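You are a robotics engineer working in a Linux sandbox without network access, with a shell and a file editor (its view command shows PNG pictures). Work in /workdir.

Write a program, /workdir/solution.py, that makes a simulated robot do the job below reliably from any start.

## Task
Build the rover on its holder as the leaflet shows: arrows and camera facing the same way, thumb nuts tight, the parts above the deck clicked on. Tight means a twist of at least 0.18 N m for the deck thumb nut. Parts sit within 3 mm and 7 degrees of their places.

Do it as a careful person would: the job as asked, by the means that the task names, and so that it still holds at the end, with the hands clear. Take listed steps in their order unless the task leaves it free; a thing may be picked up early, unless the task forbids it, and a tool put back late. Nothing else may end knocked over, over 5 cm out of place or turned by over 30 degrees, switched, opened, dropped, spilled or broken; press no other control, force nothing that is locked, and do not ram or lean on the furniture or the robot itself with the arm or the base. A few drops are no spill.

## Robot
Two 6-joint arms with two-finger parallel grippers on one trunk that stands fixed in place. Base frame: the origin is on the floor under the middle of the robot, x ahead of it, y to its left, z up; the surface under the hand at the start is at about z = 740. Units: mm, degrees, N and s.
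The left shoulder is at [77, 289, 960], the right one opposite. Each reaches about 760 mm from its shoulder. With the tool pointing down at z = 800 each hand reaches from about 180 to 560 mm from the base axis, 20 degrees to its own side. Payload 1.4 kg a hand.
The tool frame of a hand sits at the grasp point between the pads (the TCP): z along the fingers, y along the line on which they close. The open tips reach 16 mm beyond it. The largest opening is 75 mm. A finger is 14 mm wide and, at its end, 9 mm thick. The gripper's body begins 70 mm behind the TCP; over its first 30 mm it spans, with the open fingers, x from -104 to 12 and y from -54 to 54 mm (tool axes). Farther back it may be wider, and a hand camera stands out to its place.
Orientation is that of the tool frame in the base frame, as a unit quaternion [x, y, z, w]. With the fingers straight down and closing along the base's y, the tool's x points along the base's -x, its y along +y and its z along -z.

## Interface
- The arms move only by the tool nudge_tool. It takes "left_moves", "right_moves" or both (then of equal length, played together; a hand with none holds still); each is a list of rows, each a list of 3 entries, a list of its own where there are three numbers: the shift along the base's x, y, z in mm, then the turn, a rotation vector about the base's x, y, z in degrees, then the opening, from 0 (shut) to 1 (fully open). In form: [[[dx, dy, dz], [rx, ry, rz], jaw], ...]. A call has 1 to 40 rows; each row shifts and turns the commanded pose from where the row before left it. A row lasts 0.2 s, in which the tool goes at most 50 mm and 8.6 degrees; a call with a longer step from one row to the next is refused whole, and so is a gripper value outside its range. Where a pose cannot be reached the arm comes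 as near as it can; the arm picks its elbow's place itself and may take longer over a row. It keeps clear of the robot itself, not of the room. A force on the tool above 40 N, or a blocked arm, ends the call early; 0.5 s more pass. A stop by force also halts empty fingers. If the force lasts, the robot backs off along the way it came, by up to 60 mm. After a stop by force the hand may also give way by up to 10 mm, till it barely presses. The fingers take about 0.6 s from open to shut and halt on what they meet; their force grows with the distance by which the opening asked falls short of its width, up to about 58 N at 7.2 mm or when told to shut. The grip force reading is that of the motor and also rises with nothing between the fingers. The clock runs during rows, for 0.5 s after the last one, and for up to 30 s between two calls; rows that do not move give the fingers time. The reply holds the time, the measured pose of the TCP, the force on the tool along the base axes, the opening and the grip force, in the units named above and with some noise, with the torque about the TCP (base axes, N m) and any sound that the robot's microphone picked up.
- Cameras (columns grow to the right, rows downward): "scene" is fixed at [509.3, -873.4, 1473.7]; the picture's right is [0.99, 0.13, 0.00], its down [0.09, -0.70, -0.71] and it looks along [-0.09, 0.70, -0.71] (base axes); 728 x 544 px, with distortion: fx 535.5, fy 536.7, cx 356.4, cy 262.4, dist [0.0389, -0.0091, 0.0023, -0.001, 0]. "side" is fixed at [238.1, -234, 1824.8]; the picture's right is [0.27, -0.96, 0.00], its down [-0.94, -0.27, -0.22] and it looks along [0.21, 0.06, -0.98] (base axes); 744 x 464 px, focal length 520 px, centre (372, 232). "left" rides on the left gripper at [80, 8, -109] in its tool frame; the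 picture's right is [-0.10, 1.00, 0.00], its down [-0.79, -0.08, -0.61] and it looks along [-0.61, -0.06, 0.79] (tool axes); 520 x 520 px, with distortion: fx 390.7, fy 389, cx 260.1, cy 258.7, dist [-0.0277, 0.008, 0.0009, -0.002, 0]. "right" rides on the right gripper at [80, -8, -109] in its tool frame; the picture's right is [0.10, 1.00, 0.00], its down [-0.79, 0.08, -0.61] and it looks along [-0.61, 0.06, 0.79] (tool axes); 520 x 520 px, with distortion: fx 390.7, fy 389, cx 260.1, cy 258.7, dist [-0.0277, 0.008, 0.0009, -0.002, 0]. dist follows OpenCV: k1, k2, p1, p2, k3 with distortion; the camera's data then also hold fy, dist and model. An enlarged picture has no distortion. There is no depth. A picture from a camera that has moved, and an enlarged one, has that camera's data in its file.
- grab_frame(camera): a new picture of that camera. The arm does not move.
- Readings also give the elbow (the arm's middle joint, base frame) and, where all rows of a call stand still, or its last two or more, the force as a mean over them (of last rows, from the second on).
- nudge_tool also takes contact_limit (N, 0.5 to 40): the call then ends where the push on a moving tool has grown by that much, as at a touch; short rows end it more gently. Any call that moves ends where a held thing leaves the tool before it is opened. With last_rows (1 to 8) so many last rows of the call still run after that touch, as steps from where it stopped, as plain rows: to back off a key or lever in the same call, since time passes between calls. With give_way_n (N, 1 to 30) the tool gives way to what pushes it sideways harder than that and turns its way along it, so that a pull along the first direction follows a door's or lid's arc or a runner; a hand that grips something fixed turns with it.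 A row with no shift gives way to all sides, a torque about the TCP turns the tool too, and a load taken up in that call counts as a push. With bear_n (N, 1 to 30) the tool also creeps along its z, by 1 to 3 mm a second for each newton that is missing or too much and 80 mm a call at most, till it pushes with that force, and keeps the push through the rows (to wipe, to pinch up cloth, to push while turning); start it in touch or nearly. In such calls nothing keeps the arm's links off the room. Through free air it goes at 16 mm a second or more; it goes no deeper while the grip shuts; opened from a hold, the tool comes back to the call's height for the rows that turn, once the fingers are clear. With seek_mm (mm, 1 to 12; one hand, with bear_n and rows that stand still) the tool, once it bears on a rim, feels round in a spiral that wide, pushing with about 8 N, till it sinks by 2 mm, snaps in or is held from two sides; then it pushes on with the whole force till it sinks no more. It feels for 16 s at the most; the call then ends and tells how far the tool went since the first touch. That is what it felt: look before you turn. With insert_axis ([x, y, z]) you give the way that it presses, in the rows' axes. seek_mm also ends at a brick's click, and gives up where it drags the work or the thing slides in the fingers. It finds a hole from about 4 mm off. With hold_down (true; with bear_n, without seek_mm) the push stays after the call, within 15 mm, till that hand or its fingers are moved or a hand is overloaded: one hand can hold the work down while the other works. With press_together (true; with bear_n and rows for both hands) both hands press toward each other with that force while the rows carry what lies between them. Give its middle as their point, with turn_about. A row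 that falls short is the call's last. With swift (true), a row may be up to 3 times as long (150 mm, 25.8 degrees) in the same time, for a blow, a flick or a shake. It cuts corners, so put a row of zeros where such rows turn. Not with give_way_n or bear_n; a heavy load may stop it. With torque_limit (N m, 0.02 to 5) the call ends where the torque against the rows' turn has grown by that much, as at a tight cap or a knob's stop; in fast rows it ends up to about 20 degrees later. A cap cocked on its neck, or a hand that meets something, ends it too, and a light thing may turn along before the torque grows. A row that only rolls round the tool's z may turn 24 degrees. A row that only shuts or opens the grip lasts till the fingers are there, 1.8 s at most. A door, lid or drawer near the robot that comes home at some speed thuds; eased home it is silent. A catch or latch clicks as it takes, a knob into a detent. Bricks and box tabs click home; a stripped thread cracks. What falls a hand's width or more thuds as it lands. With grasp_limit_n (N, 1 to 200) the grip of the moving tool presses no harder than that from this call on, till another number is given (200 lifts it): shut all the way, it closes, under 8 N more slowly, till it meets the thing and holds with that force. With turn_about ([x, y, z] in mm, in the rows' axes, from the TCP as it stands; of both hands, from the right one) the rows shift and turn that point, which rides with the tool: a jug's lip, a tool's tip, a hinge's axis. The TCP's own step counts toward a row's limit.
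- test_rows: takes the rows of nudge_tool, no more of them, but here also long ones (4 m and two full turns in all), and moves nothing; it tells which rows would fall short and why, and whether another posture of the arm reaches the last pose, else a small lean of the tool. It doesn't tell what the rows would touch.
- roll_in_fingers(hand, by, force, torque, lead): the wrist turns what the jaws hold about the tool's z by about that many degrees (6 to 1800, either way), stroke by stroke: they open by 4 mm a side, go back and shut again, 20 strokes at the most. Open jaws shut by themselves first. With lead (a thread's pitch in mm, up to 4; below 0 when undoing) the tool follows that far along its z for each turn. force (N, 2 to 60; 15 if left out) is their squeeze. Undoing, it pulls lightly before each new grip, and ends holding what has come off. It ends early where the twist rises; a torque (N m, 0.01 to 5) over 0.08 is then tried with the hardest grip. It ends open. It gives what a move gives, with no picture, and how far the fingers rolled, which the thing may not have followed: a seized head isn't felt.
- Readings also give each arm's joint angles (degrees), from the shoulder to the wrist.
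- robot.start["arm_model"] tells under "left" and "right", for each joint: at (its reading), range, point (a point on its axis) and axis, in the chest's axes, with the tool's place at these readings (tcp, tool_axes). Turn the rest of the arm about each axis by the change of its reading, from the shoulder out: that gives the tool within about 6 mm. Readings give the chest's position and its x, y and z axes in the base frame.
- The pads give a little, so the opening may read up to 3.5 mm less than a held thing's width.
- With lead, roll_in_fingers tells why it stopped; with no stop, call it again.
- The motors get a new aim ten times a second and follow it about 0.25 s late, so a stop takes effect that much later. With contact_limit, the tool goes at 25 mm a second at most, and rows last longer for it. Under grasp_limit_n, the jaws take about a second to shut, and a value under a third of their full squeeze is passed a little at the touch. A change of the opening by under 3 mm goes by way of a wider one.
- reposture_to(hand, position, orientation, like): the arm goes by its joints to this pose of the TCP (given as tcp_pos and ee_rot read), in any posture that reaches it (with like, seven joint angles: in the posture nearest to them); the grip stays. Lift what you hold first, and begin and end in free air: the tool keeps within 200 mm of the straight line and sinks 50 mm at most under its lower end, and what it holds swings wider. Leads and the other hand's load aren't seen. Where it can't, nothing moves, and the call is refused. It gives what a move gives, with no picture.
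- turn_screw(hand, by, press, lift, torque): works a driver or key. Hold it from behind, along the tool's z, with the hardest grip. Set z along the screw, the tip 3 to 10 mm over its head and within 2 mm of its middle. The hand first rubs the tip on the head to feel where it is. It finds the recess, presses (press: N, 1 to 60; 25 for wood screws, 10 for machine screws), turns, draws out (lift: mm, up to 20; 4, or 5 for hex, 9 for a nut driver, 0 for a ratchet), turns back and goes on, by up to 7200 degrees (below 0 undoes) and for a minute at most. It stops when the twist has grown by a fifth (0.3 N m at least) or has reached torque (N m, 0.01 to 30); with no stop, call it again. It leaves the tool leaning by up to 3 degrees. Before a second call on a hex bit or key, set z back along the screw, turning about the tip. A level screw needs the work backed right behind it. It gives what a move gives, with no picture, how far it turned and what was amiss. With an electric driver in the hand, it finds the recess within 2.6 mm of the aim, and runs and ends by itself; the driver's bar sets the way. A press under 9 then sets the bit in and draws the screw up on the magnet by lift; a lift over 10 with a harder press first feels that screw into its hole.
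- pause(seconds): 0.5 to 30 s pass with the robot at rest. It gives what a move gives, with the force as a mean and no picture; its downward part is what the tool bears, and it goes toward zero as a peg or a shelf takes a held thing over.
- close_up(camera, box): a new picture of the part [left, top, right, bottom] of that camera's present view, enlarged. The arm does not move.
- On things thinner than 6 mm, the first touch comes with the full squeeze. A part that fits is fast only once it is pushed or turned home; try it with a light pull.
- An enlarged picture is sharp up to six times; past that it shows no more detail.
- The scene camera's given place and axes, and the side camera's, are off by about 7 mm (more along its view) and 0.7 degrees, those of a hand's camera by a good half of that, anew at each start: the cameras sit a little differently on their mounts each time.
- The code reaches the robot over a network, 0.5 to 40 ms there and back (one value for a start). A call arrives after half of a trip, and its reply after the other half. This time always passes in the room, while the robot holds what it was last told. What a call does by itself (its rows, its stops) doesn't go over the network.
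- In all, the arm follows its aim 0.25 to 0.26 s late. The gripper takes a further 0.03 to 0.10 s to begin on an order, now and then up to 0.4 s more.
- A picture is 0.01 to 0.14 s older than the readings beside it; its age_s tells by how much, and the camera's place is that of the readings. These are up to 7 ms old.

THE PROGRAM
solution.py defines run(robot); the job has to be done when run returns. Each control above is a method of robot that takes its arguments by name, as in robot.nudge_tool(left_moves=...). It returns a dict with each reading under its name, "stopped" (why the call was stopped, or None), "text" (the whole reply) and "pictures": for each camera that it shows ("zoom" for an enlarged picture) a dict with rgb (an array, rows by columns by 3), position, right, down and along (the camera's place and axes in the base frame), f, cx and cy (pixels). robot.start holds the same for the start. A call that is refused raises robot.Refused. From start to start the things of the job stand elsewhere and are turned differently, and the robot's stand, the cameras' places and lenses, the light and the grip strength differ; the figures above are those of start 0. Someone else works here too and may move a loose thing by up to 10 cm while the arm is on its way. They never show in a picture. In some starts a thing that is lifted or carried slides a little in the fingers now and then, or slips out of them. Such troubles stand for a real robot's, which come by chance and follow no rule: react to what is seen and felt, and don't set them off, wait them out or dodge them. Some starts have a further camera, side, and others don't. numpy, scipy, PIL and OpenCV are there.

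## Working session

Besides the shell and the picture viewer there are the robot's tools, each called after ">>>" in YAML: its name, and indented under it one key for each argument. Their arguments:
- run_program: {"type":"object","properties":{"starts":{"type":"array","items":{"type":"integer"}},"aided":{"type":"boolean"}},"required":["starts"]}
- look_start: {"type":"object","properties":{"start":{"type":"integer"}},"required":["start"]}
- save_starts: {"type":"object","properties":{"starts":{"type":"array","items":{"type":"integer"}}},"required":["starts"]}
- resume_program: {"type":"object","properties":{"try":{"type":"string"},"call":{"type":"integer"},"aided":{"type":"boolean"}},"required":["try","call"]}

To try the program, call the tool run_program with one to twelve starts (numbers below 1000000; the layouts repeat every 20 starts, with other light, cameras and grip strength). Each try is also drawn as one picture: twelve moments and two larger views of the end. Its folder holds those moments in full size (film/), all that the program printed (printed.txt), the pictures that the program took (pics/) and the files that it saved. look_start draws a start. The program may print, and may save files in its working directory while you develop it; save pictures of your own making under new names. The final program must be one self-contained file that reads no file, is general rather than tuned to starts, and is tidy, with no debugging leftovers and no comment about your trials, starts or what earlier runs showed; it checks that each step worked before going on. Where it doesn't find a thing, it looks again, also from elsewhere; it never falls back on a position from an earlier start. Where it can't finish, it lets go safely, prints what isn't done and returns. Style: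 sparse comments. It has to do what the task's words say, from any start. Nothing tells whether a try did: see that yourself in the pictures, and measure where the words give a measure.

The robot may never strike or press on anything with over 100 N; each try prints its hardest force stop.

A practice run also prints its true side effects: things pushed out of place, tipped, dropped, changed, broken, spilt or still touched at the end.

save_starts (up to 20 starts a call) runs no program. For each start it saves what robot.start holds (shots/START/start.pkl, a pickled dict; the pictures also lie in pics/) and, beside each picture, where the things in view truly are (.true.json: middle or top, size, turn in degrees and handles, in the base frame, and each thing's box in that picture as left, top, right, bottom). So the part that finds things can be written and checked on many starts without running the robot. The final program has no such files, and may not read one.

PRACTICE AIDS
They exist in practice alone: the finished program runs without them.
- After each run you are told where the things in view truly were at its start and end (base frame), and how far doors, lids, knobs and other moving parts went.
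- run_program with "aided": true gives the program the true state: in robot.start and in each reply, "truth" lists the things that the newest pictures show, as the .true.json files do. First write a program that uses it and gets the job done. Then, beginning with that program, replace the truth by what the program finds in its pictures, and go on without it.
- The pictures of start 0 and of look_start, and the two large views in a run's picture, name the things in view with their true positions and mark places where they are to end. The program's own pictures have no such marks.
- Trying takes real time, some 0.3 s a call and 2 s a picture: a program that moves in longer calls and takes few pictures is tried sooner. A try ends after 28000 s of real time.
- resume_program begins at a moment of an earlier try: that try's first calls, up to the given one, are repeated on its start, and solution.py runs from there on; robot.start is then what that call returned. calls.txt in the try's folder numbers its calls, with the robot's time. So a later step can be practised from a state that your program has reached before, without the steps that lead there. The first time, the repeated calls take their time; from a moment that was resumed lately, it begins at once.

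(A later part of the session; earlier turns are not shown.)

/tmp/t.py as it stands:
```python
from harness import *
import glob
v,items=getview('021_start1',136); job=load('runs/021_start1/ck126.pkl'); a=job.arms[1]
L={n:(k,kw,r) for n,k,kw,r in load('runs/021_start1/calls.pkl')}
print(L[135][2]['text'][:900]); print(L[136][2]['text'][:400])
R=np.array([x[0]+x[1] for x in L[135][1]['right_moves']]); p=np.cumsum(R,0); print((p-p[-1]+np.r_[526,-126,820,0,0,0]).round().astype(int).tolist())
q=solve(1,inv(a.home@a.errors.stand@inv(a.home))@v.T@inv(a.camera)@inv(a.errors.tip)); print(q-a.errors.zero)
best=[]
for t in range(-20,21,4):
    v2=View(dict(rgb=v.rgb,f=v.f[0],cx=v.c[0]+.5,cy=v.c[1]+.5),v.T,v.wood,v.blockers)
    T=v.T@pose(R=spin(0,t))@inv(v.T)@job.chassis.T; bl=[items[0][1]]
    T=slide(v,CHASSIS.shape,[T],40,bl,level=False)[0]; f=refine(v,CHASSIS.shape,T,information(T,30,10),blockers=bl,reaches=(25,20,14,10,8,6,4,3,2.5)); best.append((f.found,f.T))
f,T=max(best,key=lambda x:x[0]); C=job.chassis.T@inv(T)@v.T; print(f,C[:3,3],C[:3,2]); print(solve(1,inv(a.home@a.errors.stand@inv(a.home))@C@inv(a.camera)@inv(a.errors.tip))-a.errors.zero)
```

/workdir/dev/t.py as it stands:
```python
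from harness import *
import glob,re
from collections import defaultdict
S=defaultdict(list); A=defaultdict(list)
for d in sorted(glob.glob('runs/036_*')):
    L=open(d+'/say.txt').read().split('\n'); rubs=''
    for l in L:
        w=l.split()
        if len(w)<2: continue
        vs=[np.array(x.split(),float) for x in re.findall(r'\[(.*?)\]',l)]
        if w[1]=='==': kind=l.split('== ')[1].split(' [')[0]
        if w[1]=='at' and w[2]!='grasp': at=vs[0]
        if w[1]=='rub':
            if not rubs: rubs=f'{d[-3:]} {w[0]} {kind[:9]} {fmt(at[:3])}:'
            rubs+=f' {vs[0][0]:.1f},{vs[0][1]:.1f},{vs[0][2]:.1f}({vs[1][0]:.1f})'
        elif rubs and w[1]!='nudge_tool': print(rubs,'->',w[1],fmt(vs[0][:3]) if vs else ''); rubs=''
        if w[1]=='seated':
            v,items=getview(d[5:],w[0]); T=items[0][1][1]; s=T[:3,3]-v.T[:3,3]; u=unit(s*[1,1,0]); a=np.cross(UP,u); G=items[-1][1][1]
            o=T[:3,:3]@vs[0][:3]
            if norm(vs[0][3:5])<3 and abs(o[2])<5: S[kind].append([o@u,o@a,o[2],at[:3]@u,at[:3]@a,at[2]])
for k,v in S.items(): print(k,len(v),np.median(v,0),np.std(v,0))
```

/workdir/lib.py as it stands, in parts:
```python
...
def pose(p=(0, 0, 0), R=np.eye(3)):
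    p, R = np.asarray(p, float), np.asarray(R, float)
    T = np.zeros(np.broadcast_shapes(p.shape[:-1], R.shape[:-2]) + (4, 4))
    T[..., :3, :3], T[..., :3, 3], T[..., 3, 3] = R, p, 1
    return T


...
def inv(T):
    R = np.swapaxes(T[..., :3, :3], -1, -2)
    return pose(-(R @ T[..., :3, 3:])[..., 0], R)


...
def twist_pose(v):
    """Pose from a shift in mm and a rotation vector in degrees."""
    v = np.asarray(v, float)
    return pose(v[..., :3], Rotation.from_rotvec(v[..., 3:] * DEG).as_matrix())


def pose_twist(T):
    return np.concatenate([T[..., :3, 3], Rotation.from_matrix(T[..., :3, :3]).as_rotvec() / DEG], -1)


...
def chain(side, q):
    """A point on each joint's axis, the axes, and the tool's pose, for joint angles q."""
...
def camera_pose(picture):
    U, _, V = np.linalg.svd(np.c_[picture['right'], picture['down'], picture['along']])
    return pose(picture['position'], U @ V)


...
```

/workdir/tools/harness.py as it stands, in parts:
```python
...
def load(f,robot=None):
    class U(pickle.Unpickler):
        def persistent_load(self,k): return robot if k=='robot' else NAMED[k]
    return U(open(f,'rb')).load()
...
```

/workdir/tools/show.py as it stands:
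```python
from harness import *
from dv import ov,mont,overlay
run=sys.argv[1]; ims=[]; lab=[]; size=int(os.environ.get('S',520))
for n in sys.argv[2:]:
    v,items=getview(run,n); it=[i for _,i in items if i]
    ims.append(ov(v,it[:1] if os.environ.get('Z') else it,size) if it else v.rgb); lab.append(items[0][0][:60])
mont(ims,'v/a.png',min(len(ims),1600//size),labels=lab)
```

```bash
cd /workdir && sed -i "s/x.split(),float/x.replace(',',' ').split(),float/" dev/t.py && ./py dev/t.py | tail -n +14 | cut -c1-220
```

```text
122 88 battery [2.0 0.5 9.2]: -0.5,-0.5,4.4(-1.4) -> at [0.0 0.6 1.1]
122 155 wheel dri [1.6 0.3 6.4]: 0.5,0.9,7.0(-1.4) -0.8,0.9,1.5(2.1) -> hold [-0.0 0.0 0.2]
122 197 wheel dri [4.4 1.2 7.2]: -0.6,1.2,6.1(-1.5) -0.6,-0.2,1.1(2.1) -> hold [-5.4 0.2 0.8]
122 277 spacer [1.0 0.2 49.4]: -1.9,-1.5,44.9(-1.3) -> at [0.9 -0.8 30.5]
122 629 thumb nut [2.8 0.5 9.7]: 3.1,1.0,10.2(-1.4) 0.3,-0.8,9.5(2.1) -0.2,-0.4,8.4(-2.7) 0.2,-1.2,8.5(3.4) 0.1,-0.2,8.5(-4.0) 0.3,-1.1,8.6(4.7) -> started [1.1 0.7 8.5]
122 654 thumb nut [0.8 1.4 9.7]: 0.9,1.6,10.8(-1.4) 0.6,0.7,10.6(2.1) -5.4,-5.5,8.9(-2.7) -3.5,-5.6,9.7(3.4) -4.4,-4.9,9.0(-4.0) -2.9,-5.4,9.9(4.7) -> started [-0.1 1.3 9.8]
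122 708 thumb nut [2.3 -0.7 8.5]: 1.4,-0.1,7.9(-1.2) 2.0,-0.7,8.8(2.3) -0.8,0.7,7.5(-2.5) -0.2,-0.6,7.6(3.6) -0.9,0.6,7.3(-3.8) -0.1,-0.6,7.3(4.9) -> started [1.8 -0.5 5.7]
122 888 driver bo [1.6 -0.5 4.8]: -0.8,-1.0,1.2(-1.4) -> hold [-1.3 -0.0 -2.6]
124 276 wheel dri [2.2 0.1 5.2]: 0.9,1.3,5.7(-1.4) -0.1,1.7,-0.7(2.1) -> hold [-1.4 -0.0 -2.1]
124 372 spacer [2.9 -0.2 51.9]: -1.5,2.6,51.9(-1.8) 2.9,-2.4,51.7(1.8) -2.5,-1.2,45.6(-3.1) -> at [2.1 -1.7 30.6]
124 389 spacer [2.1 0.9 51.4]: -3.0,2.7,51.8(-1.9) 2.7,-1.2,51.5(1.7) -3.6,-0.5,45.6(-3.2) -> at [2.5 -0.9 31.3]
124 412 spacer [2.5 0.3 51.9]: -3.2,-0.1,46.8(-1.8) -> at [2.3 -1.4 31.6]
124 432 spacer [1.3 0.9 51.7]: -0.7,1.6,51.6(-1.8) 4.6,-3.5,51.7(1.7) -3.2,0.3,47.9(-3.1) -> at [1.5 -1.7 31.9]
124 478 spacer [0.8 0.9 51.7]: -2.1,3.2,52.1(-1.5) 4.0,-0.4,51.6(2.1) -1.8,-2.0,43.8(-2.8) -> at [1.8 -1.4 30.1]
124 490 spacer [1.9 1.1 52.4]: -1.3,2.6,52.8(-1.5) 3.6,-2.1,52.6(2.1) -1.7,-1.3,46.3(-2.8) -> at [1.4 -2.3 31.8]
124 503 spacer [0.2 0.6 52.2]: -3.3,2.4,52.6(-1.5) 1.7,-1.9,52.0(2.1) -1.1,-0.8,43.7(-2.8) -> at [1.9 -1.3 33.2]
124 515 spacer [1.9 -0.8 52.6]: -2.7,2.1,53.2(-1.5) 3.7,-0.6,52.8(2.1) -0.9,-1.2,46.8(-2.8) -> at [1.3 -1.4 30.3]
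124 565 spacer [2.5 -0.7 52.8]: -0.4,-2.1,45.5(-1.4) -> at [1.9 0.3 31.5]
124 626 spacer [0.8 -1.5 51.5]: 0.2,0.3,51.6(-0.3) 1.6,-1.7,50.7(3.2) 1.8,-0.4,40.8(-1.6) -> at [1.0 -0.5 32.5]
124 821 thumb nut [0.7 -1.3 8.6]: 0.3,1.2,7.4(-0.9) -0.3,-0.4,6.4(2.6) -> started [-0.7 -3.6 6.6]
124 1127 driver bo [-0.3 2.6 6.3]: -1.9,2.2,0.9(-1.4) -> hold [-0.1 -0.2 -1.2]
124 1150 driver bo [-0.5 1.9 5.9]: -1.4,1.2,0.4(-1.4) -> hold [-0.5 -0.2 -0.9]
124 1193 driver bo [-3.4 -1.0 5.0]: -3.2,0.1,4.5(-1.4) 1.1,0.8,-0.6(2.1) -> hold [-2.4 -0.1 -0.9]Traceback (most recent call last):
  File "/workdir/dev/t.py", line 10, in <module>
    vs=[np.array(x.replace(',',' ').split(),float) for x in re.findall(r'\[(.*?)\]',l)]
        ~~~~~~~~^^^^^^^^^^^^^^^^^^^^^^^^^^^^^^^^^^
ValueError: could not convert string to float: 'move.thing'
```

```bash
cd /workdir && sed -i "s/        if len(w)<2: continue/        if len(w)<2 or not w[0].isdigit() or w[1]=='FAILED': continue/" dev/t.py && ./py dev/t.py | tail -n 22 | cut -c1-220
```

```text
134 273 spacer [1.8 1.0 52.4]: -0.7,1.9,51.9(-1.4) 4.4,-2.0,51.3(2.1) -4.8,-2.6,52.2(-2.7) 4.8,0.3,51.5(3.4) -6.0,-2.8,52.2(-4.0) 5.9,0.2,51.1(4.7) -> at [-0.6 -0.2 75.6]
134 283 spacer [0.5 1.7 52.3]: -0.8,-0.3,48.9(-1.4) -> at [0.9 -0.2 30.1]
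134 294 spacer [1.1 1.0 52.2]: -1.7,1.7,52.6(-1.4) 1.4,-0.9,51.3(2.1) -2.3,-1.5,46.0(-2.7) -> at [0.7 0.3 31.2]
134 306 spacer [1.4 1.0 52.2]: -1.2,1.9,52.1(-1.4) 4.1,-0.3,51.6(2.2) -2.1,-2.3,52.1(-2.7) 4.7,0.6,51.7(3.5) -2.1,-2.1,51.9(-4.0) 6.6,-0.8,51.5(4.8) -> at [0.4 0.3 74.6]
134 348 spacer [0.5 -1.4 50.5]: -0.5,-1.2,50.7(-0.7) 4.0,0.8,50.0(2.8) 1.4,-0.8,44.7(-2.0) -> at [0.8 -0.8 31.1]
134 377 spacer [1.0 0.3 51.0]: -1.4,0.1,51.0(-0.8) 1.9,-2.4,45.6(2.7) -> at [0.6 0.9 28.4]
134 847 driver bo [0.3 4.0 4.9]: -0.6,1.9,4.6(-1.4) 2.2,1.3,4.5(2.1) -0.8,-0.2,0.7(-2.8) -> hold [-0.6 -0.1 0.2]
134 907 mast [0.9 0.5 21.9]: -2.2,0.9,18.1(-1.4) -> at [-0.3 0.6 1.2]
134 958 camera [0.6 1.6 11.1]: -2.5,0.9,9.8(-2.0) -2.0,-1.7,8.4(1.5) -2.0,0.4,4.3(-3.3) -> at [0.0 -0.4 2.3]
134 970 camera [1.5 -0.4 11.8]: -0.2,0.3,11.8(-2.3) -0.5,-0.6,11.2(1.3) -1.6,-1.6,11.1(-3.6) 2.1,-0.3,11.5(2.6) -1.8,-0.8,11.2(-4.9) 3.1,0.2,11.7(3.9) -> at [-0.8 0.6 30.5]
136 184 battery [2.0 0.8 8.4]: -0.3,2.2,7.1(-1.4) 1.7,2.5,8.4(2.1) -1.5,-1.2,1.8(-2.8) -> hold [1.5 -0.1 -0.9]
136 206 wheel dri [2.5 -0.3 6.9]: 0.1,0.9,1.8(-1.4) -> hold [0.8 0.2 -2.0]
136 282 wheel dri [3.7 0.5 6.9]: 0.3,1.7,3.4(-1.5) -> at [-0.6 -0.9 0.3]
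136 337 spacer [2.5 -1.5 50.4]: -1.2,-1.8,44.2(-1.3) -> at [1.8 -1.2 32.0]
battery 11 [-1.31  0.13  2.6   0.09 -0.3   1.9 ] [0.51 0.28 0.83 0.86 0.92 2.56]
wheel drive 30 [-0.02  0.11  1.11  0.33  0.2   0.95] [0.65 0.29 0.52 0.98 1.09 2.79]
spacer 26 [ 0.86 -0.08 -1.72  0.55  0.31 -0.15] [ 1.41  0.31  0.96  0.9   0.84 13.32]
deck 9 [ 0.09  0.53  1.6  -0.18 -0.09  2.1 ] [0.77 0.63 0.29 0.39 0.4  0.39]
stop button 9 [ 1.07 -1.51 -2.18 -0.17 -0.24  1.1 ] [0.69 0.28 0.34 1.06 0.78 0.75]
driver board 23 [ 0.81 -0.06 -0.8   0.21  0.62  0.7 ] [0.62 0.26 0.35 1.36 0.79 2.24]
mast 9 [-0.51 -0.   -0.41 -0.51  0.07  1.  ] [0.95 1.74 0.64 0.72 0.42 5.71]
camera 24 [-0.67 -0.28 -0.26 -0.08  0.25  1.85] [0.82 0.32 1.71 0.97 0.58 1.78]
```

```bash
cd /workdir && grep -h "torque grew" runs/036_start129/say.txt runs/036_start121/say.txt| awk '{print $7}' | tr '\n' ' '; echo; awk '$1>=719 && $1<=760' runs/036_start129/say.txt | cut -c1-130;  awk '$1>=810 && $1<=834' runs/036_start129/say.txt | cut -c1-130; for s in 120 122 124 125 128 134 135; do grep -h -E "tighten|==" runs/036_start$s/say.txt | awk '/==/{if(l)print l; l=""; p=""} /tighten/{p=p" "$7; l=substr(p,length(p)-60)}' | sed "s/^/$s /; s/]//g"; done
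```

```text
9 7 8 8 7 5 6 5 5 4 4 5 5 4 5 5 5 6 4 17 18 18 22 17 18 18 17 21 32 16 4 8 40 11 16 16 24 20 20 20 25 25 30 10 
719 hold [-0.6 0.1 -1.0 -0.1 -0.5 -0.0] 0.84 0.98 0.94
719 base [-2.5 -0.1 1.8 0.1 -0.1 -0.2] 0.52 0.42
720    at [-0.7 1.6 3.9 0.2 0.1 0.1]
721 started [5.0 -5.0 3.2] 35
723 pull 0.23 
728 regrip -2.20 0 [2.0 0.9 2.5]
729 nudge_tool TEXT stopped in row 9 (right hand): the torque grew by the amount asked; the commanded pose is now the measured one
731 tighten -68.55 0.46 [9.0 -18.0 10.0] 25.30
732 tighten -65.45 0.21 [18.0 -40.0 7.0] 25.30
733 tighten -62.91 0.52 [-5.0 -17.0 2.0] 25.30
734 tighten -60.22 0.64 [1.0 -36.0 4.0] 25.30
735 stroke [-21.0 15.0 8.0]
739 regrip -2.10 243 [0.0 2.0 0.7]
740 nudge_tool TEXT stopped in row 7 (right hand): the torque grew by the amount asked; the commanded pose is now the measured one
742 tighten -80.49 1.05 [-15.0 28.0 3.0] 25.40
743 tighten -77.50 0.76 [13.0 -15.0 6.0] 25.40
744 tighten -74.91 1.06 [-8.0 16.0 2.0] 25.40
745 tighten -71.38 0.42 [26.0 -35.0 7.0] 25.40
746 stroke [-19.0 -3.0 8.0]
750 regrip -2.20 486 [0.1 1.7 2.5]
751 nudge_tool TEXT stopped in row 8 (right hand): the torque grew by the amount asked; the commanded pose is now the measured one
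753 tighten -71.24 0.28 [24.0 -38.0 7.0] 25.30
754 tighten -68.44 0.35 [8.0 -34.0 6.0] 25.30
755 tighten -65.91 0.68 [0.0 -2.0 6.0] 25.30
756 tighten -62.43 0.14 [17.0 -46.0 5.0] 25.30
757 stroke [-15.0 -3.0 6.0]
810 tighten -89.05 0.51 [14.0 -31.0 4.0] 25.50
811 tighten -86.07 0.51 [8.0 -22.0 7.0] 25.50
813 stroke [-16.0 6.0 6.0]
817 regrip -2.20 1944 [0.1 1.6 3.2]
818 nudge_tool TEXT stopped in row 5 (right hand): the torque grew by the amount asked; the commanded pose is now the measured one
820 tighten -98.58 0.99 [21.0 -29.0 12.0] 25.30
821 tighten -95.73 1.18 [22.0 -24.0 12.0] 25.30
822 tighten -92.96 1.42 [-4.0 -3.0 15.0] 25.30
823 tighten -89.66 1.12 [17.0 -29.0 15.0] 25.30
824 tighten -87.10 1.53 [15.0 -20.0 20.0] 25.30
825 tighten -84.06 1.46 [23.0 -37.0 20.0] 25.30
826 tighten -81.21 1.55 [16.0 -31.0 25.0] 25.30
827 tighten -78.53 1.78 [12.0 -33.0 29.0] 25.30
828 tighten -76.04 2.20 [17.0 -38.0 29.0] 25.30
829 tighten -73.21 2.25 [13.0 -21.0 34.0] 25.30
830 tighten -70.64 2.55 [1.0 -18.0 38.0] 25.30
120  15.0 13.0 20.0 25.0 27.0 28.0 31.0 37.0
120 .0 5.0 2.0 7.0 7.0 7.0 6.0 7.0 5.0 22.0 27.0 36.0
120  14.0 12.0 15.0 17.0 18.0 28.0 27.0 28.0 32.0 37.0
122  6.0 5.0 5.0 8.0 7.0 1.0 21.0 26.0 30.0 31.0 38.0
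122  4.0 4.0 5.0 5.0 4.0 3.0 22.0 25.0 31.0 33.0 39.0
122  14.0 14.0 15.0 18.0 21.0 19.0 20.0 25.0 29.0 39.0
124 0 6.0 12.0 10.0 16.0 19.0 24.0 28.0 32.0 31.0 38.0
124 .0 5.0 7.0 16.0 19.0 22.0 27.0 33.0 31.0 30.0 35.0
124  13.0 15.0 20.0 16.0 23.0 27.0 27.0 32.0 30.0 35.0
125 0 6.0 17.0 19.0 16.0 22.0 22.0 23.0 31.0 31.0 35.0
125  21.0 39.0
125  14.0 16.0 18.0 16.0 24.0 20.0 25.0 29.0 29.0 37.0
128  16.0 14.0 15.0 18.0 24.0 23.0 27.0 33.0 34.0 39.0
128 0 4.0 7.0 6.0 7.0 4.0 3.0 7.0 24.0 28.0 32.0 38.0
128 .0 3.0 5.0 11.0 17.0 27.0 26.0 33.0 32.0 34.0 41.0
134  17.0 16.0 22.0 27.0 30.0 26.0 34.0 40.0
134  16.0 12.0 18.0 17.0 21.0 26.0 26.0 27.0 33.0 36.0
134  6.0 7.0 7.0 6.0 7.0 5.0 22.0 27.0 28.0 31.0 38.0
135  8.0 9.0 11.0 9.0 19.0 28.0 32.0 40.0
135 5.0 4.0 5.0 8.0 17.0 20.0 17.0 26.0 28.0 30.0 36.0
135  13.0 10.0 14.0 20.0 19.0 25.0 28.0 27.0 31.0 36.0
```

```bash
cd /workdir && python3 tools/digest.py 036_start124 036_start136 | cut -c1-200 | grep -v -E " (nut|button|board|mast) [lr] s"; p(){ awk -v a=$2 -v b=$3 '$1>=a && $1<=b' runs/036_start$1/say.txt | cut -c1-210; echo; }; p 121 180 192; ./py tools/aims.py 036_start121 184 191
```

```text
##### 036_start124
mmmmmm
69 t125 battery l s0 c4.2 31/30:g<stopped in row 14 (left hand>g
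78 t164 drag battery l:mmmmmmmmmmmm
107 t196 battery l s0 c1.5 0/0:mmmg
117 t210 battery l s0 c2.1 1/0:
120 t213 drag battery l:
122 t226 drag battery l:
131 t243 drag battery l:
140 t257 drag battery l:
150 t273 drag battery l:
159 t288 drag battery l:
168 t302 drag battery l:mmmmmmmmm
193 t332 drag battery l:mmmmmm
212 t353 drag battery l:
222 t373 drag battery l:
231 t387 drag battery l:
241 t403 drag battery l:
250 t419 drag battery l: FAILED 
261 t441 drive l s1 c0.8 19/0:ggg C-1 hvrrh!
282 t473 drive r s2 c0.9 2/22:gggg C-1 hvh!
305 t511 drive l sN c5.8 51/33:ggg C-1 hv
324 t544 drive l s0 c2.0 42/22:ggg C-0 hvh!
343 t575 spacer l s0 c0.2 0/0:ggg C-2 mmmhvvvh!vhvrrrvvh!vmmmhvrrrvvmmmh!vmmmhvrvvmmmh!vmmmhvrrrvvmmmh!vhhv
454 t726 spacer l s0 c0.2 0/0:ggg C-2 hvvvh!vhvrrrvvh!vhvrrrvvh!vhvrrrvvh!vhvrrrvvh!vhhv
532 t853 spacer l s0 c0.2 0/0:ggg C-2 hvvvh!
552 t882 spacer l s1 c1.1 23/22:gg C-2 hvrvvh!
572 t913 spacer l s2 c2.5 38/38:gg<stopped in row 11 (left hand>g
583 t930 spacer l s2 c4.1 44/45: LOST ?
587 t936 spacer l s2 c2.6 38/38:gg<stopped in row 5 (left hand)>
595 t948 spacer l s2 c3.7 44/45:ggg C-2 hhv
613 t976 spacer l s2 c1.0 22/22:gg C-1 hvrrrvvh! I
637 t1013 deck l s0 c0.5 0/0:gggg C-1 hvh!
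1091 t2063 drag board r:<right hand out of reach, app>
1234 t2272 camera r sN c1.0 1/0:gg C-1 hv
1249 t2297 camera l s0 c0.7 15/15:gg C-1 hv*h!p6vh<left hand out of reach, appr>mmmh<left hand out of reach, appr>v
1284 t2349 camera l s0 c1.5 15/15: LOST ?
1288 t2356 camera r sN c3.7 36/52:<right hand out of reach, app>
1292 t2369 camera r sN c3.8 51/38:<right hand out of reach, app>
1294 t2372 camera r sN c4.4 36/52:<right hand out of reach, app>
1298 t2379 drag camera l:<left hand out of reach, appr>mmm LOST ??<right hand out of reach, app>?????????
1343 t2486 drag camera l: LOST 
1345 t2500 drag camera l: LOST ??<right hand out of reach, app>????mmm?????
1387 t2603 drag camera l: LOST 
1389 t2620 drag camera l: LOST ?? FAILED  I NOT(SEATED) 
1416 t2699 drag mast l: LOST ?m??? gone(camera) ?<heard: pop>??
1461 t2806 drag mast l:mmmmmmmmm
##### 036_start136
mmmmmm??????????????????????????????????????
154 t301 battery l sN c1.1 1/0:gg C-1 hv
170 t340 battery r s0 c0.4 0/0:gg C-1 hvrrrh!
191 t378 drive l s1 c0.7 5/15:gg C-1 hvrh!
211 t412 drive r s2 c2.0 19/0:gggg C0 hvh!
233 t453 drive l sN c3.7 36/18:gg C-1 hv
250 t484 drive r s0 c1.6 34/15:gggg<stopped in row 1 (right hand> C-1 <stopped in row 6 (right hand> LOST ??
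270 t521 drive r s0 c2.1 27/8:gg C-0 hvrvh!
288 t564 spacer r s0 c0.2 1/0:ggg C-1 hvvvh!
309 t603 spacer r s1 c0.8 15/15:gggg
322 t620 spacer r s1 c1.1 23/22:ggg C-2 hvrvvh!?????????????????????????????????????? FAILED
180 == wheel drive [433.4 200.5 762.0] right seat 0 1.25 34.34 15.00 343.30 False
184 refit wheel drive [0.5 -3.0 0.4 -0.2 0.2 -0.0] 0.86 0.92 1.00
186 at grasp [3.8 -0.8 11.1 -0.1 -0.2 0.0] 0.84 0.89
188 at grasp [1.3 -1.5 0.8 0.1 0.3 0.1] 0.80 0.87
189 nudge_tool TEXT stopped in row 1 (right hand): the force on the tool passed its limit at 40 N (the readings are from after the stop); the commanded pose is now the measured one
190 closed 1.60

185 r 10 [414.8 184.3 799.6] q [53.1 59.0 63.6 18.8 87.7 0.7] aim-q [0.0 1.2 0.7 -0.7 -0.2 -0.0] F [-0.2 -0.2 1.2] 62.2
187 r 6 [416.9 187.4 790.3] q [53.0 60.7 62.6 17.9 87.3 0.7] aim-q [0.0 1.3 -0.6 -1.2 -0.6 -0.1] F [-3.3 -3.5 1.0] 62.2
189 r 1 [419.7 191.4 793.2] q [53.0 61.1 61.5 17.8 87.1 0.6] aim-q [0.0 0.9 0.5 -1.1 -0.3 0.0] F [1.4 2.4 1.7] 44.3
190 r R [419.2 191.0 792.4] q [53.0 61.0 61.9 17.5 87.1 0.7] aim-q [-0.0 -0.2 -0.4 0.2 0.0 -0.1] F [-1.0 0.5 0.2] 46.4
191 r 6 [419.7 190.7 830.7] q [53.0 58.0 58.5 24.1 87.2 0.6] aim-q [-0.0 -2.7 -0.8 -0.4 -0.2 0.0] F [-0.1 -0.1 -2.4] 44.3
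```

```bash
cd /workdir && p(){ awk -v a=$2 -v b=$3 '$1>=a && $1<=b' runs/036_start$1/say.txt | cut -c1-190; echo; }; p 124 69 131 | grep -v moving; grep moving runs/036_start124/say.txt | sed -n '1,2p;7,9p;25,27p'; ./py tools/aims.py 036_start124 72 78;  p 124 572 595 | grep -v refit; ./py tools/aims.py 036_start124 577 582
```

```text
69 noticed wheel drive [735.3 69.9 756.0] [0.0 0.0 1.0] 0.91 0.94
69 noticed wheel drive [532.3 -112.1 748.1] [0.0 0.3 0.9] 0.80 0.93
69 noticed wheel drive [514.9 280.3 746.1] [0.0 0.3 0.9] 0.84 0.94
69 noticed battery [665.1 178.3 739.6] [0.0 -0.0 1.0] 0.82 0.90
69 noticed thumb nut [362.0 145.0 739.2] [0.0 -0.0 1.0] 0.87 0.80
69 noticed mast [455.8 -449.4 740.6] [-0.0 0.0 1.0] 0.88 0.98
69 noticed driver board [240.2 -440.3 739.9] [0.0 0.0 1.0] 0.68 0.74
69 noticed camera [362.7 -391.0 740.9] [-0.0 0.0 1.0] 0.74 0.97
69 noticed stop button [454.3 -225.2 738.9] [0.0 -0.0 1.0] 0.77 0.95
69 noticed spacer [701.5 236.5 739.4] [0.0 -0.0 1.0] 0.77 0.99
69 noticed thumb nut [624.8 226.8 739.1] [-0.0 0.0 1.0] 0.84 0.79
69 noticed thumb nut [695.6 317.5 739.3] [-0.0 0.0 1.0] 0.86 0.77
69 noticed spacer [436.0 200.7 739.3] [0.0 0.0 1.0] 0.92 0.99
69 noticed spacer [595.7 94.3 739.1] [0.0 0.0 1.0] 0.98 1.00
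69 == battery [664.9 178.4 751.6] left seat 0 4.20 30.71 30.00 125.00 False
72 refit battery [-0.7 -4.1 0.8 0.3 0.2 0.0] 0.84 0.97 1.00
72 refit spacer [3.0 -3.5 -1.0 0.1 0.5 -7.3] 0.97 1.00 1.00
74 at grasp [-3.8 2.6 11.1 0.5 -0.0 1.9] 0.85 0.95
75 nudge_tool TEXT stopped in row 14 (left hand): the force on the tool passed its limit at 40 N (the readings are from after the stop); the commanded pose is now the measured one
77 at grasp [-49.4 7.7 -19.8 -1.7 -4.9 0.2] 0.38 0.00
78 == drag battery [675.6 173.0 752.8] left [17.7 63.9 59.1 25.8 89.5 -96.0] [-80.0 0.0 0.0] 164.40
85 refit battery [-7.0 10.7 0.8 -0.2 -0.1 6.0] 0.87 0.92 0.99
85 refit spacer [-4.8 -2.0 1.9 -0.1 -0.3 -3.1] 0.98 1.00 1.00
85 refit thumb nut [-0.6 -3.2 1.0 -0.0 -0.3 1.7] 0.90 0.94 1.00
92 refit battery [-0.8 -0.3 -2.2 0.3 -0.3 0.1] 0.84 0.93 0.89
99 pressed [4.6 0.6 1.1]
100 dragged [-75.8 -20.6 0.7] [-77.3 -20.7 0.0]
107 refit battery [-2.0 5.5 1.8 -0.3 0.3 -0.0] 0.83 0.94 1.00
107 refit spacer [-0.2 -2.6 0.9 0.3 0.7 1.1] 0.98 1.00 0.26
107 == battery [581.1 151.9 753.2] left seat 0 1.51 0.40 0.00 195.80 False
109 refit battery [2.6 -1.5 -0.2 -0.4 -0.6 0.0] 0.92 0.94 1.00
109 refit spacer [2.7 0.4 -0.8 -0.9 0.0 -1.8] 0.94 1.00 0.51
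116 at grasp [-0.9 3.7 0.8 -0.3 -0.0 0.5] 0.23 0.33
117 == battery [583.5 153.5 753.0] left seat 0 2.09 1.10 0.00 210.20 False
120 refit battery [1.1 8.4 -0.4 -0.1 0.0 -3.7] 0.08 0.11 1.00
120 search 0.78 0.93 0.98
120 == drag battery [550.1 166.1 733.2] left [14.5 52.7 78.1 35.5 98.3 89.5] [-35.4 35.4 0.0] 213.40
122 refit battery [-10.9 23.9 -17.5 2.3 2.8 5.2] 0.13 0.65 0.97
122 search 0.81 0.93 1.00
122 refit thumb nut [6.3 7.7 -1.0 -0.2 0.0 -5.2] 0.90 0.92 1.00
122 refit spacer [1.5 5.4 0.2 0.7 -0.8 -2.8] 0.92 1.00 1.00
122 == drag battery [578.7 158.9 756.6] left [14.7 58.3 62.0 46.1 98.3 89.7] [-69.3 40.0 0.0] 225.60
124 refit battery [1.3 -0.2 0.4 -0.7 -0.5 -0.8] 0.89 0.97 1.00
124 refit spacer [-1.1 -1.4 1.4 -0.2 0.0 -1.4] 0.96 1.00 0.96
126 refit battery [-1.3 3.2 -0.1 -0.4 -0.5 -5.4] 0.89 0.98 0.77
128 pressed [1.8 -2.1 3.7]
129 dragged [-75.1 35.1 3.7] [-69.3 40.0 0.0]
131 refit battery [2.3 -3.9 -6.8 -0.9 0.9 5.4] 0.85 0.96 1.00
131 refit wheel drive [-3.9 3.4 -0.5 -0.3 0.3 0.2] 0.84 0.96 0.28
131 refit spacer [2.4 2.3 -1.0 0.6 1.1 4.7] 0.97 0.99 1.00
131 == drag battery [497.0 195.0 757.3] left [14.6 45.5 84.7 39.0 101.4 49.6] [25.0 0.0 0.0] 242.70

57 moving [-0.2 0.3 -0.4 0.5 0.1 -0.2]
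59 moving [-0.2 0.2 -0.3 0.4 0.0 -0.2]
80 moving [-0.1 0.4 -0.7 0.6 0.1 -0.2]
82 moving [-0.1 0.4 -0.7 0.6 0.1 -0.2]
84 moving [-0.1 0.4 -0.7 0.6 0.1 -0.3]
178 moving [-0.1 0.2 -0.3 0.5 0.1 -0.1]
180 moving [-0.1 0.1 -0.2 0.3 0.1 -0.2]
182 moving [-0.1 0.2 -0.2 0.4 0.1 -0.1]
73 l 10 [665.3 158.1 784.5] q [12.2 74.6 34.0 38.5 81.3 -19.2] aim-q [0.1 1.0 0.7 -0.6 -0.6 0.2] F [1.2 0.3 0.6] 74.9
75 l 18 [654.3 162.1 754.2] q [12.1 77.8 33.1 39.9 81.1 -21.3] aim-q [0.2 8.5 -8.8 8.3 -0.9 -0.6] F [-0.9 0.8 -0.1] 74.8
76 l R [646.7 164.1 738.5] q [12.1 79.1 33.4 40.3 81.2 -21.3] aim-q [0.0 -1.5 -0.6 -0.3 -0.1 -0.0] F [6.6 -1.6 -0.9] 74.9
78 l 8 [650.9 163.9 800.7] q [12.0 74.5 29.0 47.8 81.1 -21.3] aim-q [0.1 0.5 -1.0 -0.2 0.0 -0.1] F [-9.3 2.2 -0.8] 74.9
572 == spacer [698.1 232.4 760.3] left seat 2 2.54 38.18 37.50 913.10 False
577 at grasp [-5.4 1.2 3.5 -0.3 -0.4 -0.7] 0.87 0.93
579 at grasp [-13.0 1.2 6.6 -0.2 -0.3 0.2] 0.39 0.69
580 nudge_tool TEXT stopped in row 11 (left hand): the force on the tool passed its limit at 40 N (the readings are from after the stop); the commanded pose is now the measured one
582 at grasp [-35.2 0.1 -24.9 0.2 -4.9 0.1] 0.44 0.49
583 == spacer [721.8 231.4 760.2] left seat 2 4.08 43.87 45.00 929.60 False
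585 search 0.00 0.00 0.02
585 LOST spacer [721.8 231.4 760.2]
587 hunt spacer
587 noticed spacer [703.7 232.9 737.9] [0.0 -0.0 1.0] 0.99 1.00
587 == spacer [703.4 233.1 757.9] left seat 2 2.64 38.31 37.50 936.10 False
591 at grasp [-9.8 -0.9 -1.6 0.2 -0.3 0.7] 0.85 0.95
593 at grasp [17.4 1.9 5.4 -0.4 3.5 0.4] 0.13 0.28
594 nudge_tool TEXT stopped in row 5 (left hand): the force on the tool passed its limit at 40 N (the readings are from after the stop); the commanded pose is now the measured one
595 == spacer [709.8 232.3 760.0] left seat 2 3.66 43.75 45.00 947.50 False

578 l 5 [707.5 210.4 784.2] q [8.5 78.0 30.4 30.7 91.8 -1.7] aim-q [0.0 1.0 -0.4 0.2 0.5 0.3] F [-6.2 1.1 1.2] 32.6
580 l 17 [692.5 214.5 756.5] q [8.3 79.5 31.9 31.9 91.9 -1.8] aim-q [0.1 4.0 -7.6 5.8 0.7 -0.8] F [-1.8 0.3 1.8] 32.6
581 l R [689.8 214.9 747.2] q [8.3 80.7 31.1 32.3 91.9 -1.8] aim-q [0.0 -1.7 1.0 -0.7 0.0 -0.0] F [6.1 -0.7 -1.5] 32.6
```

```bash
cd /workdir && ls runs/036_start124/views | sort -n | awk -F. '$1>68 && $1<135 || $1>570 && $1<600' | tr '\n' ' '; S=390 ./py tools/show.py 036_start124 71 73 77 92 119 577 581 592
```

```text
69.pkl 72.pkl 74.pkl 77.pkl 85.pkl 92.pkl 99.pkl 107.pkl 109.pkl 116.pkl 120.pkl 122.pkl 124.pkl 126.pkl 128.pkl 131.pkl 133.pkl 575.pkl 577.pkl 579.pkl 582.pkl 585.pkl 587.pkl 589.pkl 591.pkl 593.pkl 597.pkl 599.pkl Traceback (most recent call last):
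  File "/workdir/tools/show.py", line 5, in <module>
    v,items=getview(run,n); it=[i for _,i in items if i]
            ~~~~~~~^^^^^^^
  File "/workdir/tools/harness.py", line 46, in getview
    p,T,w,bl,items=load(f'/workdir/runs/{run}/views/{n}.pkl'); return View(p,T,w,bl),items
                   ~~~~^^^^^^^^^^^^^^^^^^^^^^^^^^^^^^^^^^^^^^
  File "/workdir/tools/harness.py", line 17, in load
    return U(open(f,'rb')).load()
             ~~~~^^^^^^^^
FileNotFoundError: [Errno 2] No such file or directory: '/workdir/runs/036_start124/views/71.pkl'
```

```bash
cd /workdir && ls runs/036_start124/pics | head -5; cat runs/036_start124/pics/$(ls runs/036_start124/pics | grep json | sed -n 30p) | tr -d ' \n' | cut -c1-500; echo; cat > dev/t.py <<'E'
from harness import *
import glob
for run in ('036_start124','036_start122'):
    calls=load(f'runs/{run}/calls.pkl'); js=sorted(glob.glob(f'runs/{run}/pics/*zoom.json'),key=lambda f:int(os.path.basename(f).split('_')[0]))
    cu=[(i,c) for i,c in enumerate(calls) if c[1]=='close_up']; print(len(js),len(cu),list(cu[0][1][3]))
    for arm in('left','right'):
        M=[]
        for f,(i,c) in zip(js,cu):
            if c[2]['camera']!=arm: continue
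            r=[x for x in calls[max(i-4,0):i] if 'left_tcp_pos' in x[3]][-1][3]
            T=pose(r[arm+'_tcp_pos'],Rotation.from_quat(r[arm+'_ee_rot']).as_matrix()); j=json.load(open(f)); j=j.get('camera_data',j)
            M.append((c[0],inv(T)@camera_pose(j),r[arm+'_joint angles']))
        D=np.array([pose_twist(m@inv(M[0][1])) for _,m,_ in M]); print(run,arm,len(M),np.median(D,0),D.std(0))
        for k in range(0,len(M),len(M)//7): print('  ',M[k][0],D[k],M[k][2])
E
./py dev/t.py
```

```text
000_left.json
000_left.png
000_right.json
000_right.png
000_scene.json
{"position":[482.8,206.5,1023.5],"right":[0.6512,-0.6194,0.4387],"down":[-0.7417,-0.3967,0.5409],"along":[-0.161,-0.6775,-0.7176],"f":551.2,"cx":260.4,"cy":310.7,"age_s":0.036}

381 381 ['stopped', 'text', '0.97 times; it has an f, cx and cy of its own']
036_start124 left 284 [ 0.46 -0.3   0.33  0.06  0.07  0.05] [0.59 0.36 0.29 0.16 0.12 0.06]
   6 [0. 0. 0. 0. 0. 0.] [-12.1, 9.5, 0.0, 86.3, 84.2, 89.8, 0.1]
   131 [-0.32 -0.81  0.39  0.03 -0.16  0.02] [11.6, 36.5, 0.0, 89.8, 40.8, 97.0, 86.8]
   226 [-0.11 -0.68  0.23 -0.08 -0.19  0.13] [14.2, 51.9, 0.0, 70.3, 46.4, 101.0, 49.1]
   370 [ 0.87 -0.37  0.09  0.34  0.   -0.09] [41.2, 26.5, 0.0, 91.8, 58.5, 84.5, -95.5]
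   538 [ 0.35 -0.35  0.26 -0.05  0.03  0.02] [55.9, 36.9, 0.0, 103.5, 33.9, 92.7, 44.1]
   666 [-0.26 -0.74 -0.08  0.16 -0.2  -0.02] [21.5, 28.5, 0.0, 123.4, 23.7, 91.7, 100.5]
   1367 [ 1.23 -0.82  0.2   0.41  0.07  0.07] [56.6, 43.8, 0.0, 73.7, 58.3, 91.8, -102.7]
   1536 [ 0.97 -0.58  0.4   0.3   0.13  0.12] [44.8, 45.8, 0.0, 64.7, 65.2, 92.3, -91.4]
036_start124 right 97 [ 0.02  0.08 -0.03  0.   -0.17  0.03] [0.28 0.24 0.26 0.12 0.14 0.06]
   20 [ 0.  0. -0.  0.  0.  0.] [-38.1, 9.6, 0.0, 86.3, 84.1, 89.9, 0.1]
   287 [-0.18 -0.19  0.11  0.19 -0.24 -0.03] [26.5, 58.9, 0.0, 49.3, 72.2, 87.9, -97.8]
   1086 [ 0.28  0.78  0.37  0.24  0.03 -0.1 ] [-37.0, -5.8, 0.0, 148.4, 31.3, 105.2, 61.6]
   1137 [ 0.02 -0.07 -0.25 -0.06 -0.23 -0.01] [33.7, 43.6, 0.0, 68.1, 46.8, 87.1, -13.4]
   1195 [-0.41  0.24 -0.04  0.   -0.22  0.08] [33.8, 51.5, 0.0, 60.6, 52.1, 88.2, -13.6]
   1312 [-0.02  0.06  0.32  0.2   0.12 -0.04] [19.2, -16.0, 0.0, 129.0, 69.7, 72.9, 105.5]
   1403 [ 0.26 -0.34 -0.04 -0.02 -0.04  0.01] [25.2, 3.2, 0.0, 111.5, 35.2, 69.1, 29.3]
   1455 [0.71 0.1  0.48 0.06 0.12 0.12] [60.6, 41.9, 0.0, 101.7, 54.7, 134.1, 113.1]
175 175 ['stopped', 'text', '0.97 times; it has an f, cx and cy of its own']
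036_start122 left 50 [-0.21 -0.43 -0.13  0.02 -0.02  0.03] [0.26 0.28 0.15 0.06 0.05 0.04]
   6 [ 0. -0. -0.  0.  0.  0.] [-12.0, 9.8, 0.0, 86.2, 84.2, 89.6, 0.1]
   51 [-0.5  -0.65 -0.12  0.02  0.04  0.04] [36.9, 41.8, 0.0, 62.5, 51.6, 79.2, -108.3]
   102 [-0.19 -0.76 -0.19  0.   -0.12  0.1 ] [12.9, 64.7, 0.0, 53.6, 64.6, 93.8, -71.0]
   125 [-0.43 -0.92 -0.13 -0.03 -0.08  0.05] [4.6, 37.8, 0.0, 67.1, 72.3, 74.0, -68.7]
   170 [-0.64 -0.36 -0.24  0.11 -0.    0.03] [12.7, 65.5, 0.0, 59.2, 18.7, 109.2, 23.4]
   220 [-0.42 -0.03 -0.19  0.03  0.03  0.09] [44.6, 60.0, 0.0, 58.0, 58.4, 73.2, 105.3]
   251 [-0.15 -0.44  0.04  0.02 -0.07  0.07] [10.8, 36.1, 0.0, 90.7, 54.1, 89.2, 8.6]
   592 [-0.13 -0.08 -0.22  0.06  0.    0.08] [24.2, 53.4, 0.0, 72.3, 58.2, 81.2, 69.6]
036_start122 right 125 [ 0.01 -0.03  0.19  0.04  0.08  0.02] [0.26 0.2  0.2  0.05 0.05 0.05]
   20 [-0. -0.  0.  0.  0.  0.] [-37.9, 9.7, 0.0, 86.2, 84.3, 90.3, 0.1]
   77 [-0.46 -0.08  0.21  0.02  0.16  0.1 ] [49.3, 65.4, 0.0, 36.7, 69.8, 84.7, -51.1]
   267 [ 0.07  0.09 -0.05  0.01  0.13 -0.02] [44.2, 58.5, 0.0, 49.2, 68.9, 88.6, 104.3]
   423 [-0.31 -0.19  0.48 -0.01  0.07  0.02] [50.5, 38.1, 0.0, 89.4, 49.2, 90.6, -72.9]
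   618 [ 0.2  -0.05  0.09  0.08  0.07  0.07] [29.4, 51.5, 0.0, 55.5, 61.6, 75.9, -59.2]
   842 [ 0.03 -0.61  0.19 -0.01  0.12  0.03] [-15.6, 53.5, 0.0, 63.2, 60.8, 90.2, 104.5]
   915 [ 0.61 -0.    0.12  0.05  0.05  0.05] [-8.6, 67.5, 0.0, 56.9, -0.6, 94.7, 3.4]
   975 [-0.13  0.04  0.28  0.07  0.04  0.02] [-0.9, 42.6, 0.0, 93.4, 36.7, 90.5, -11.7]
```

```bash
cd /workdir && cat > dev/t.py <<'E'
from harness import *
import glob
for run in ('036_start124','036_start121','036_start122'):
    calls=load(f'runs/{run}/calls.pkl'); js=sorted(glob.glob(f'runs/{run}/pics/*zoom.json'),key=lambda f:int(os.path.basename(f).split('_')[0]))
    cu=[(i,c) for i,c in enumerate(calls) if c[1]=='close_up']
    for arm in('left','right'):
        M=[]; side=1 if arm=='right' else -1
        for f,(i,c) in zip(js,cu):
            if c[2]['camera']!=arm: continue
            r=[x for x in calls[max(i-4,0):i] if 'left_tcp_pos' in x[3]][-1][3]
            T=pose(r[arm+'_tcp_pos'],Rotation.from_quat(r[arm+'_ee_rot']).as_matrix()); j=json.load(open(f))
            M.append((T,chain(side,np.delete(r[arm+'_joint angles'],2))[2],camera_pose(j)))
        Q,J,C=(np.array(x) for x in zip(*M))
        def sp(A,B): D=inv(A)@B; return pose_twist(inv(D[0])@D).std(0)
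        d=pose_twist(pose(Q[:,:3,3]-J[:,:3,3],Q[:,:3,:3]@J[:,:3,:3].transpose(0,2,1)))
        print(run,arm,'quat-cam',sp(Q,C),'joint-cam',sp(J,C),'\n    quat-joint(base)',d.mean(0),d.std(0))
        for name,A in(('quat',Q),('joint',J)):
            def res(v): return pose_twist(inv(pose(A[:,:3,3]+v[:3],twist_pose(v[:6])[:3,:3]@A[:,:3,:3])@inv(A[0])@C[0]@twist_pose(v[6:]))@C).ravel()*np.tile([1,1,1,5,5,5],len(A))
            r=least_squares(res,np.zeros(12),loss='soft_l1',f_scale=.3); print('    ',name,r.x[:6],np.median(np.abs(r.fun.reshape(-1,6)),0)/[1,1,1,5,5,5]*1.48)
E
./py dev/t.py
```

```text
036_start124 left quat-cam [0.37 0.41 0.36 0.12 0.13 0.12] joint-cam [0.4  0.4  0.42 0.12 0.12 0.12] 
    quat-joint(base) [ 0.02 -0.03 -0.01  0.01 -0.01 -0.  ] [0.24 0.27 0.29 0.06 0.06 0.06]
     quat [0.47 0.43 0.47 0.18 0.04 0.09] [0.21 0.25 0.19 0.05 0.05 0.04]
     joint [0.48 0.41 0.46 0.19 0.03 0.08] [0.24 0.26 0.28 0.04 0.04 0.04]
036_start124 right quat-cam [0.33 0.25 0.18 0.14 0.09 0.1 ] joint-cam [0.3  0.27 0.22 0.15 0.09 0.1 ] 
    quat-joint(base) [ 0.04 -0.01 -0.01  0.   -0.01 -0.01] [0.24 0.26 0.23 0.06 0.06 0.06]
     quat [ 0.18  0.08 -0.51  0.18  0.04  0.07] [0.23 0.28 0.23 0.05 0.05 0.04]
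     joint [ 0.21  0.09 -0.42  0.18  0.03  0.07] [0.21 0.35 0.22 0.04 0.04 0.04]
036_start121 left quat-cam [0.56 0.41 0.32 0.06 0.05 0.05] joint-cam [0.51 0.39 0.35 0.06 0.05 0.05] 
    quat-joint(base) [ 0.02  0.01 -0.   -0.   -0.02  0.  ] [0.27 0.25 0.28 0.06 0.07 0.06]
     quat [ 0.73 -0.38  0.72 -0.04 -0.02  0.12] [0.16 0.2  0.2  0.06 0.05 0.03]
     joint [ 0.75 -0.31  0.85 -0.02 -0.07  0.06] [0.2  0.25 0.18 0.04 0.04 0.05]
036_start121 right quat-cam [0.31 0.35 0.36 0.05 0.05 0.04] joint-cam [0.31 0.37 0.4  0.05 0.05 0.04] 
    quat-joint(base) [ 0.02  0.02 -0.01  0.01 -0.    0.  ] [0.25 0.26 0.29 0.05 0.06 0.06]
     quat [ 0.12 -0.36 -0.89 -0.02 -0.03  0.07] [0.18 0.2  0.14 0.04 0.06 0.04]
     joint [ 0.14 -0.35 -0.87 -0.01 -0.04  0.08] [0.22 0.22 0.18 0.04 0.05 0.05]
036_start122 left quat-cam [0.32 0.27 0.18 0.05 0.05 0.05] joint-cam [0.33 0.32 0.26 0.06 0.05 0.04] 
    quat-joint(base) [-0.01 -0.04 -0.03 -0.   -0.   -0.01] [0.25 0.28 0.28 0.07 0.06 0.06]
     quat [-0.37  0.13  0.62 -0.04 -0.01  0.02] [0.15 0.19 0.15 0.04 0.04 0.04]
     joint [-0.36  0.12  0.59 -0.04 -0.02 -0.01] [0.2  0.28 0.2  0.06 0.04 0.04]
036_start122 right quat-cam [0.24 0.26 0.25 0.05 0.05 0.05] joint-cam [0.25 0.32 0.32 0.05 0.04 0.04] 
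    quat-joint(base) [-0.01  0.04 -0.08  0.    0.02  0.  ] [0.24 0.27 0.31 0.05 0.06 0.06]
     quat [-0.06  0.19 -0.56 -0.03 -0.03  0.01] [0.19 0.17 0.18 0.05 0.04 0.04]
     joint [-0.07  0.21 -0.6  -0.03 -0.02 -0.  ] [0.23 0.26 0.21 0.04 0.04 0.05]
```

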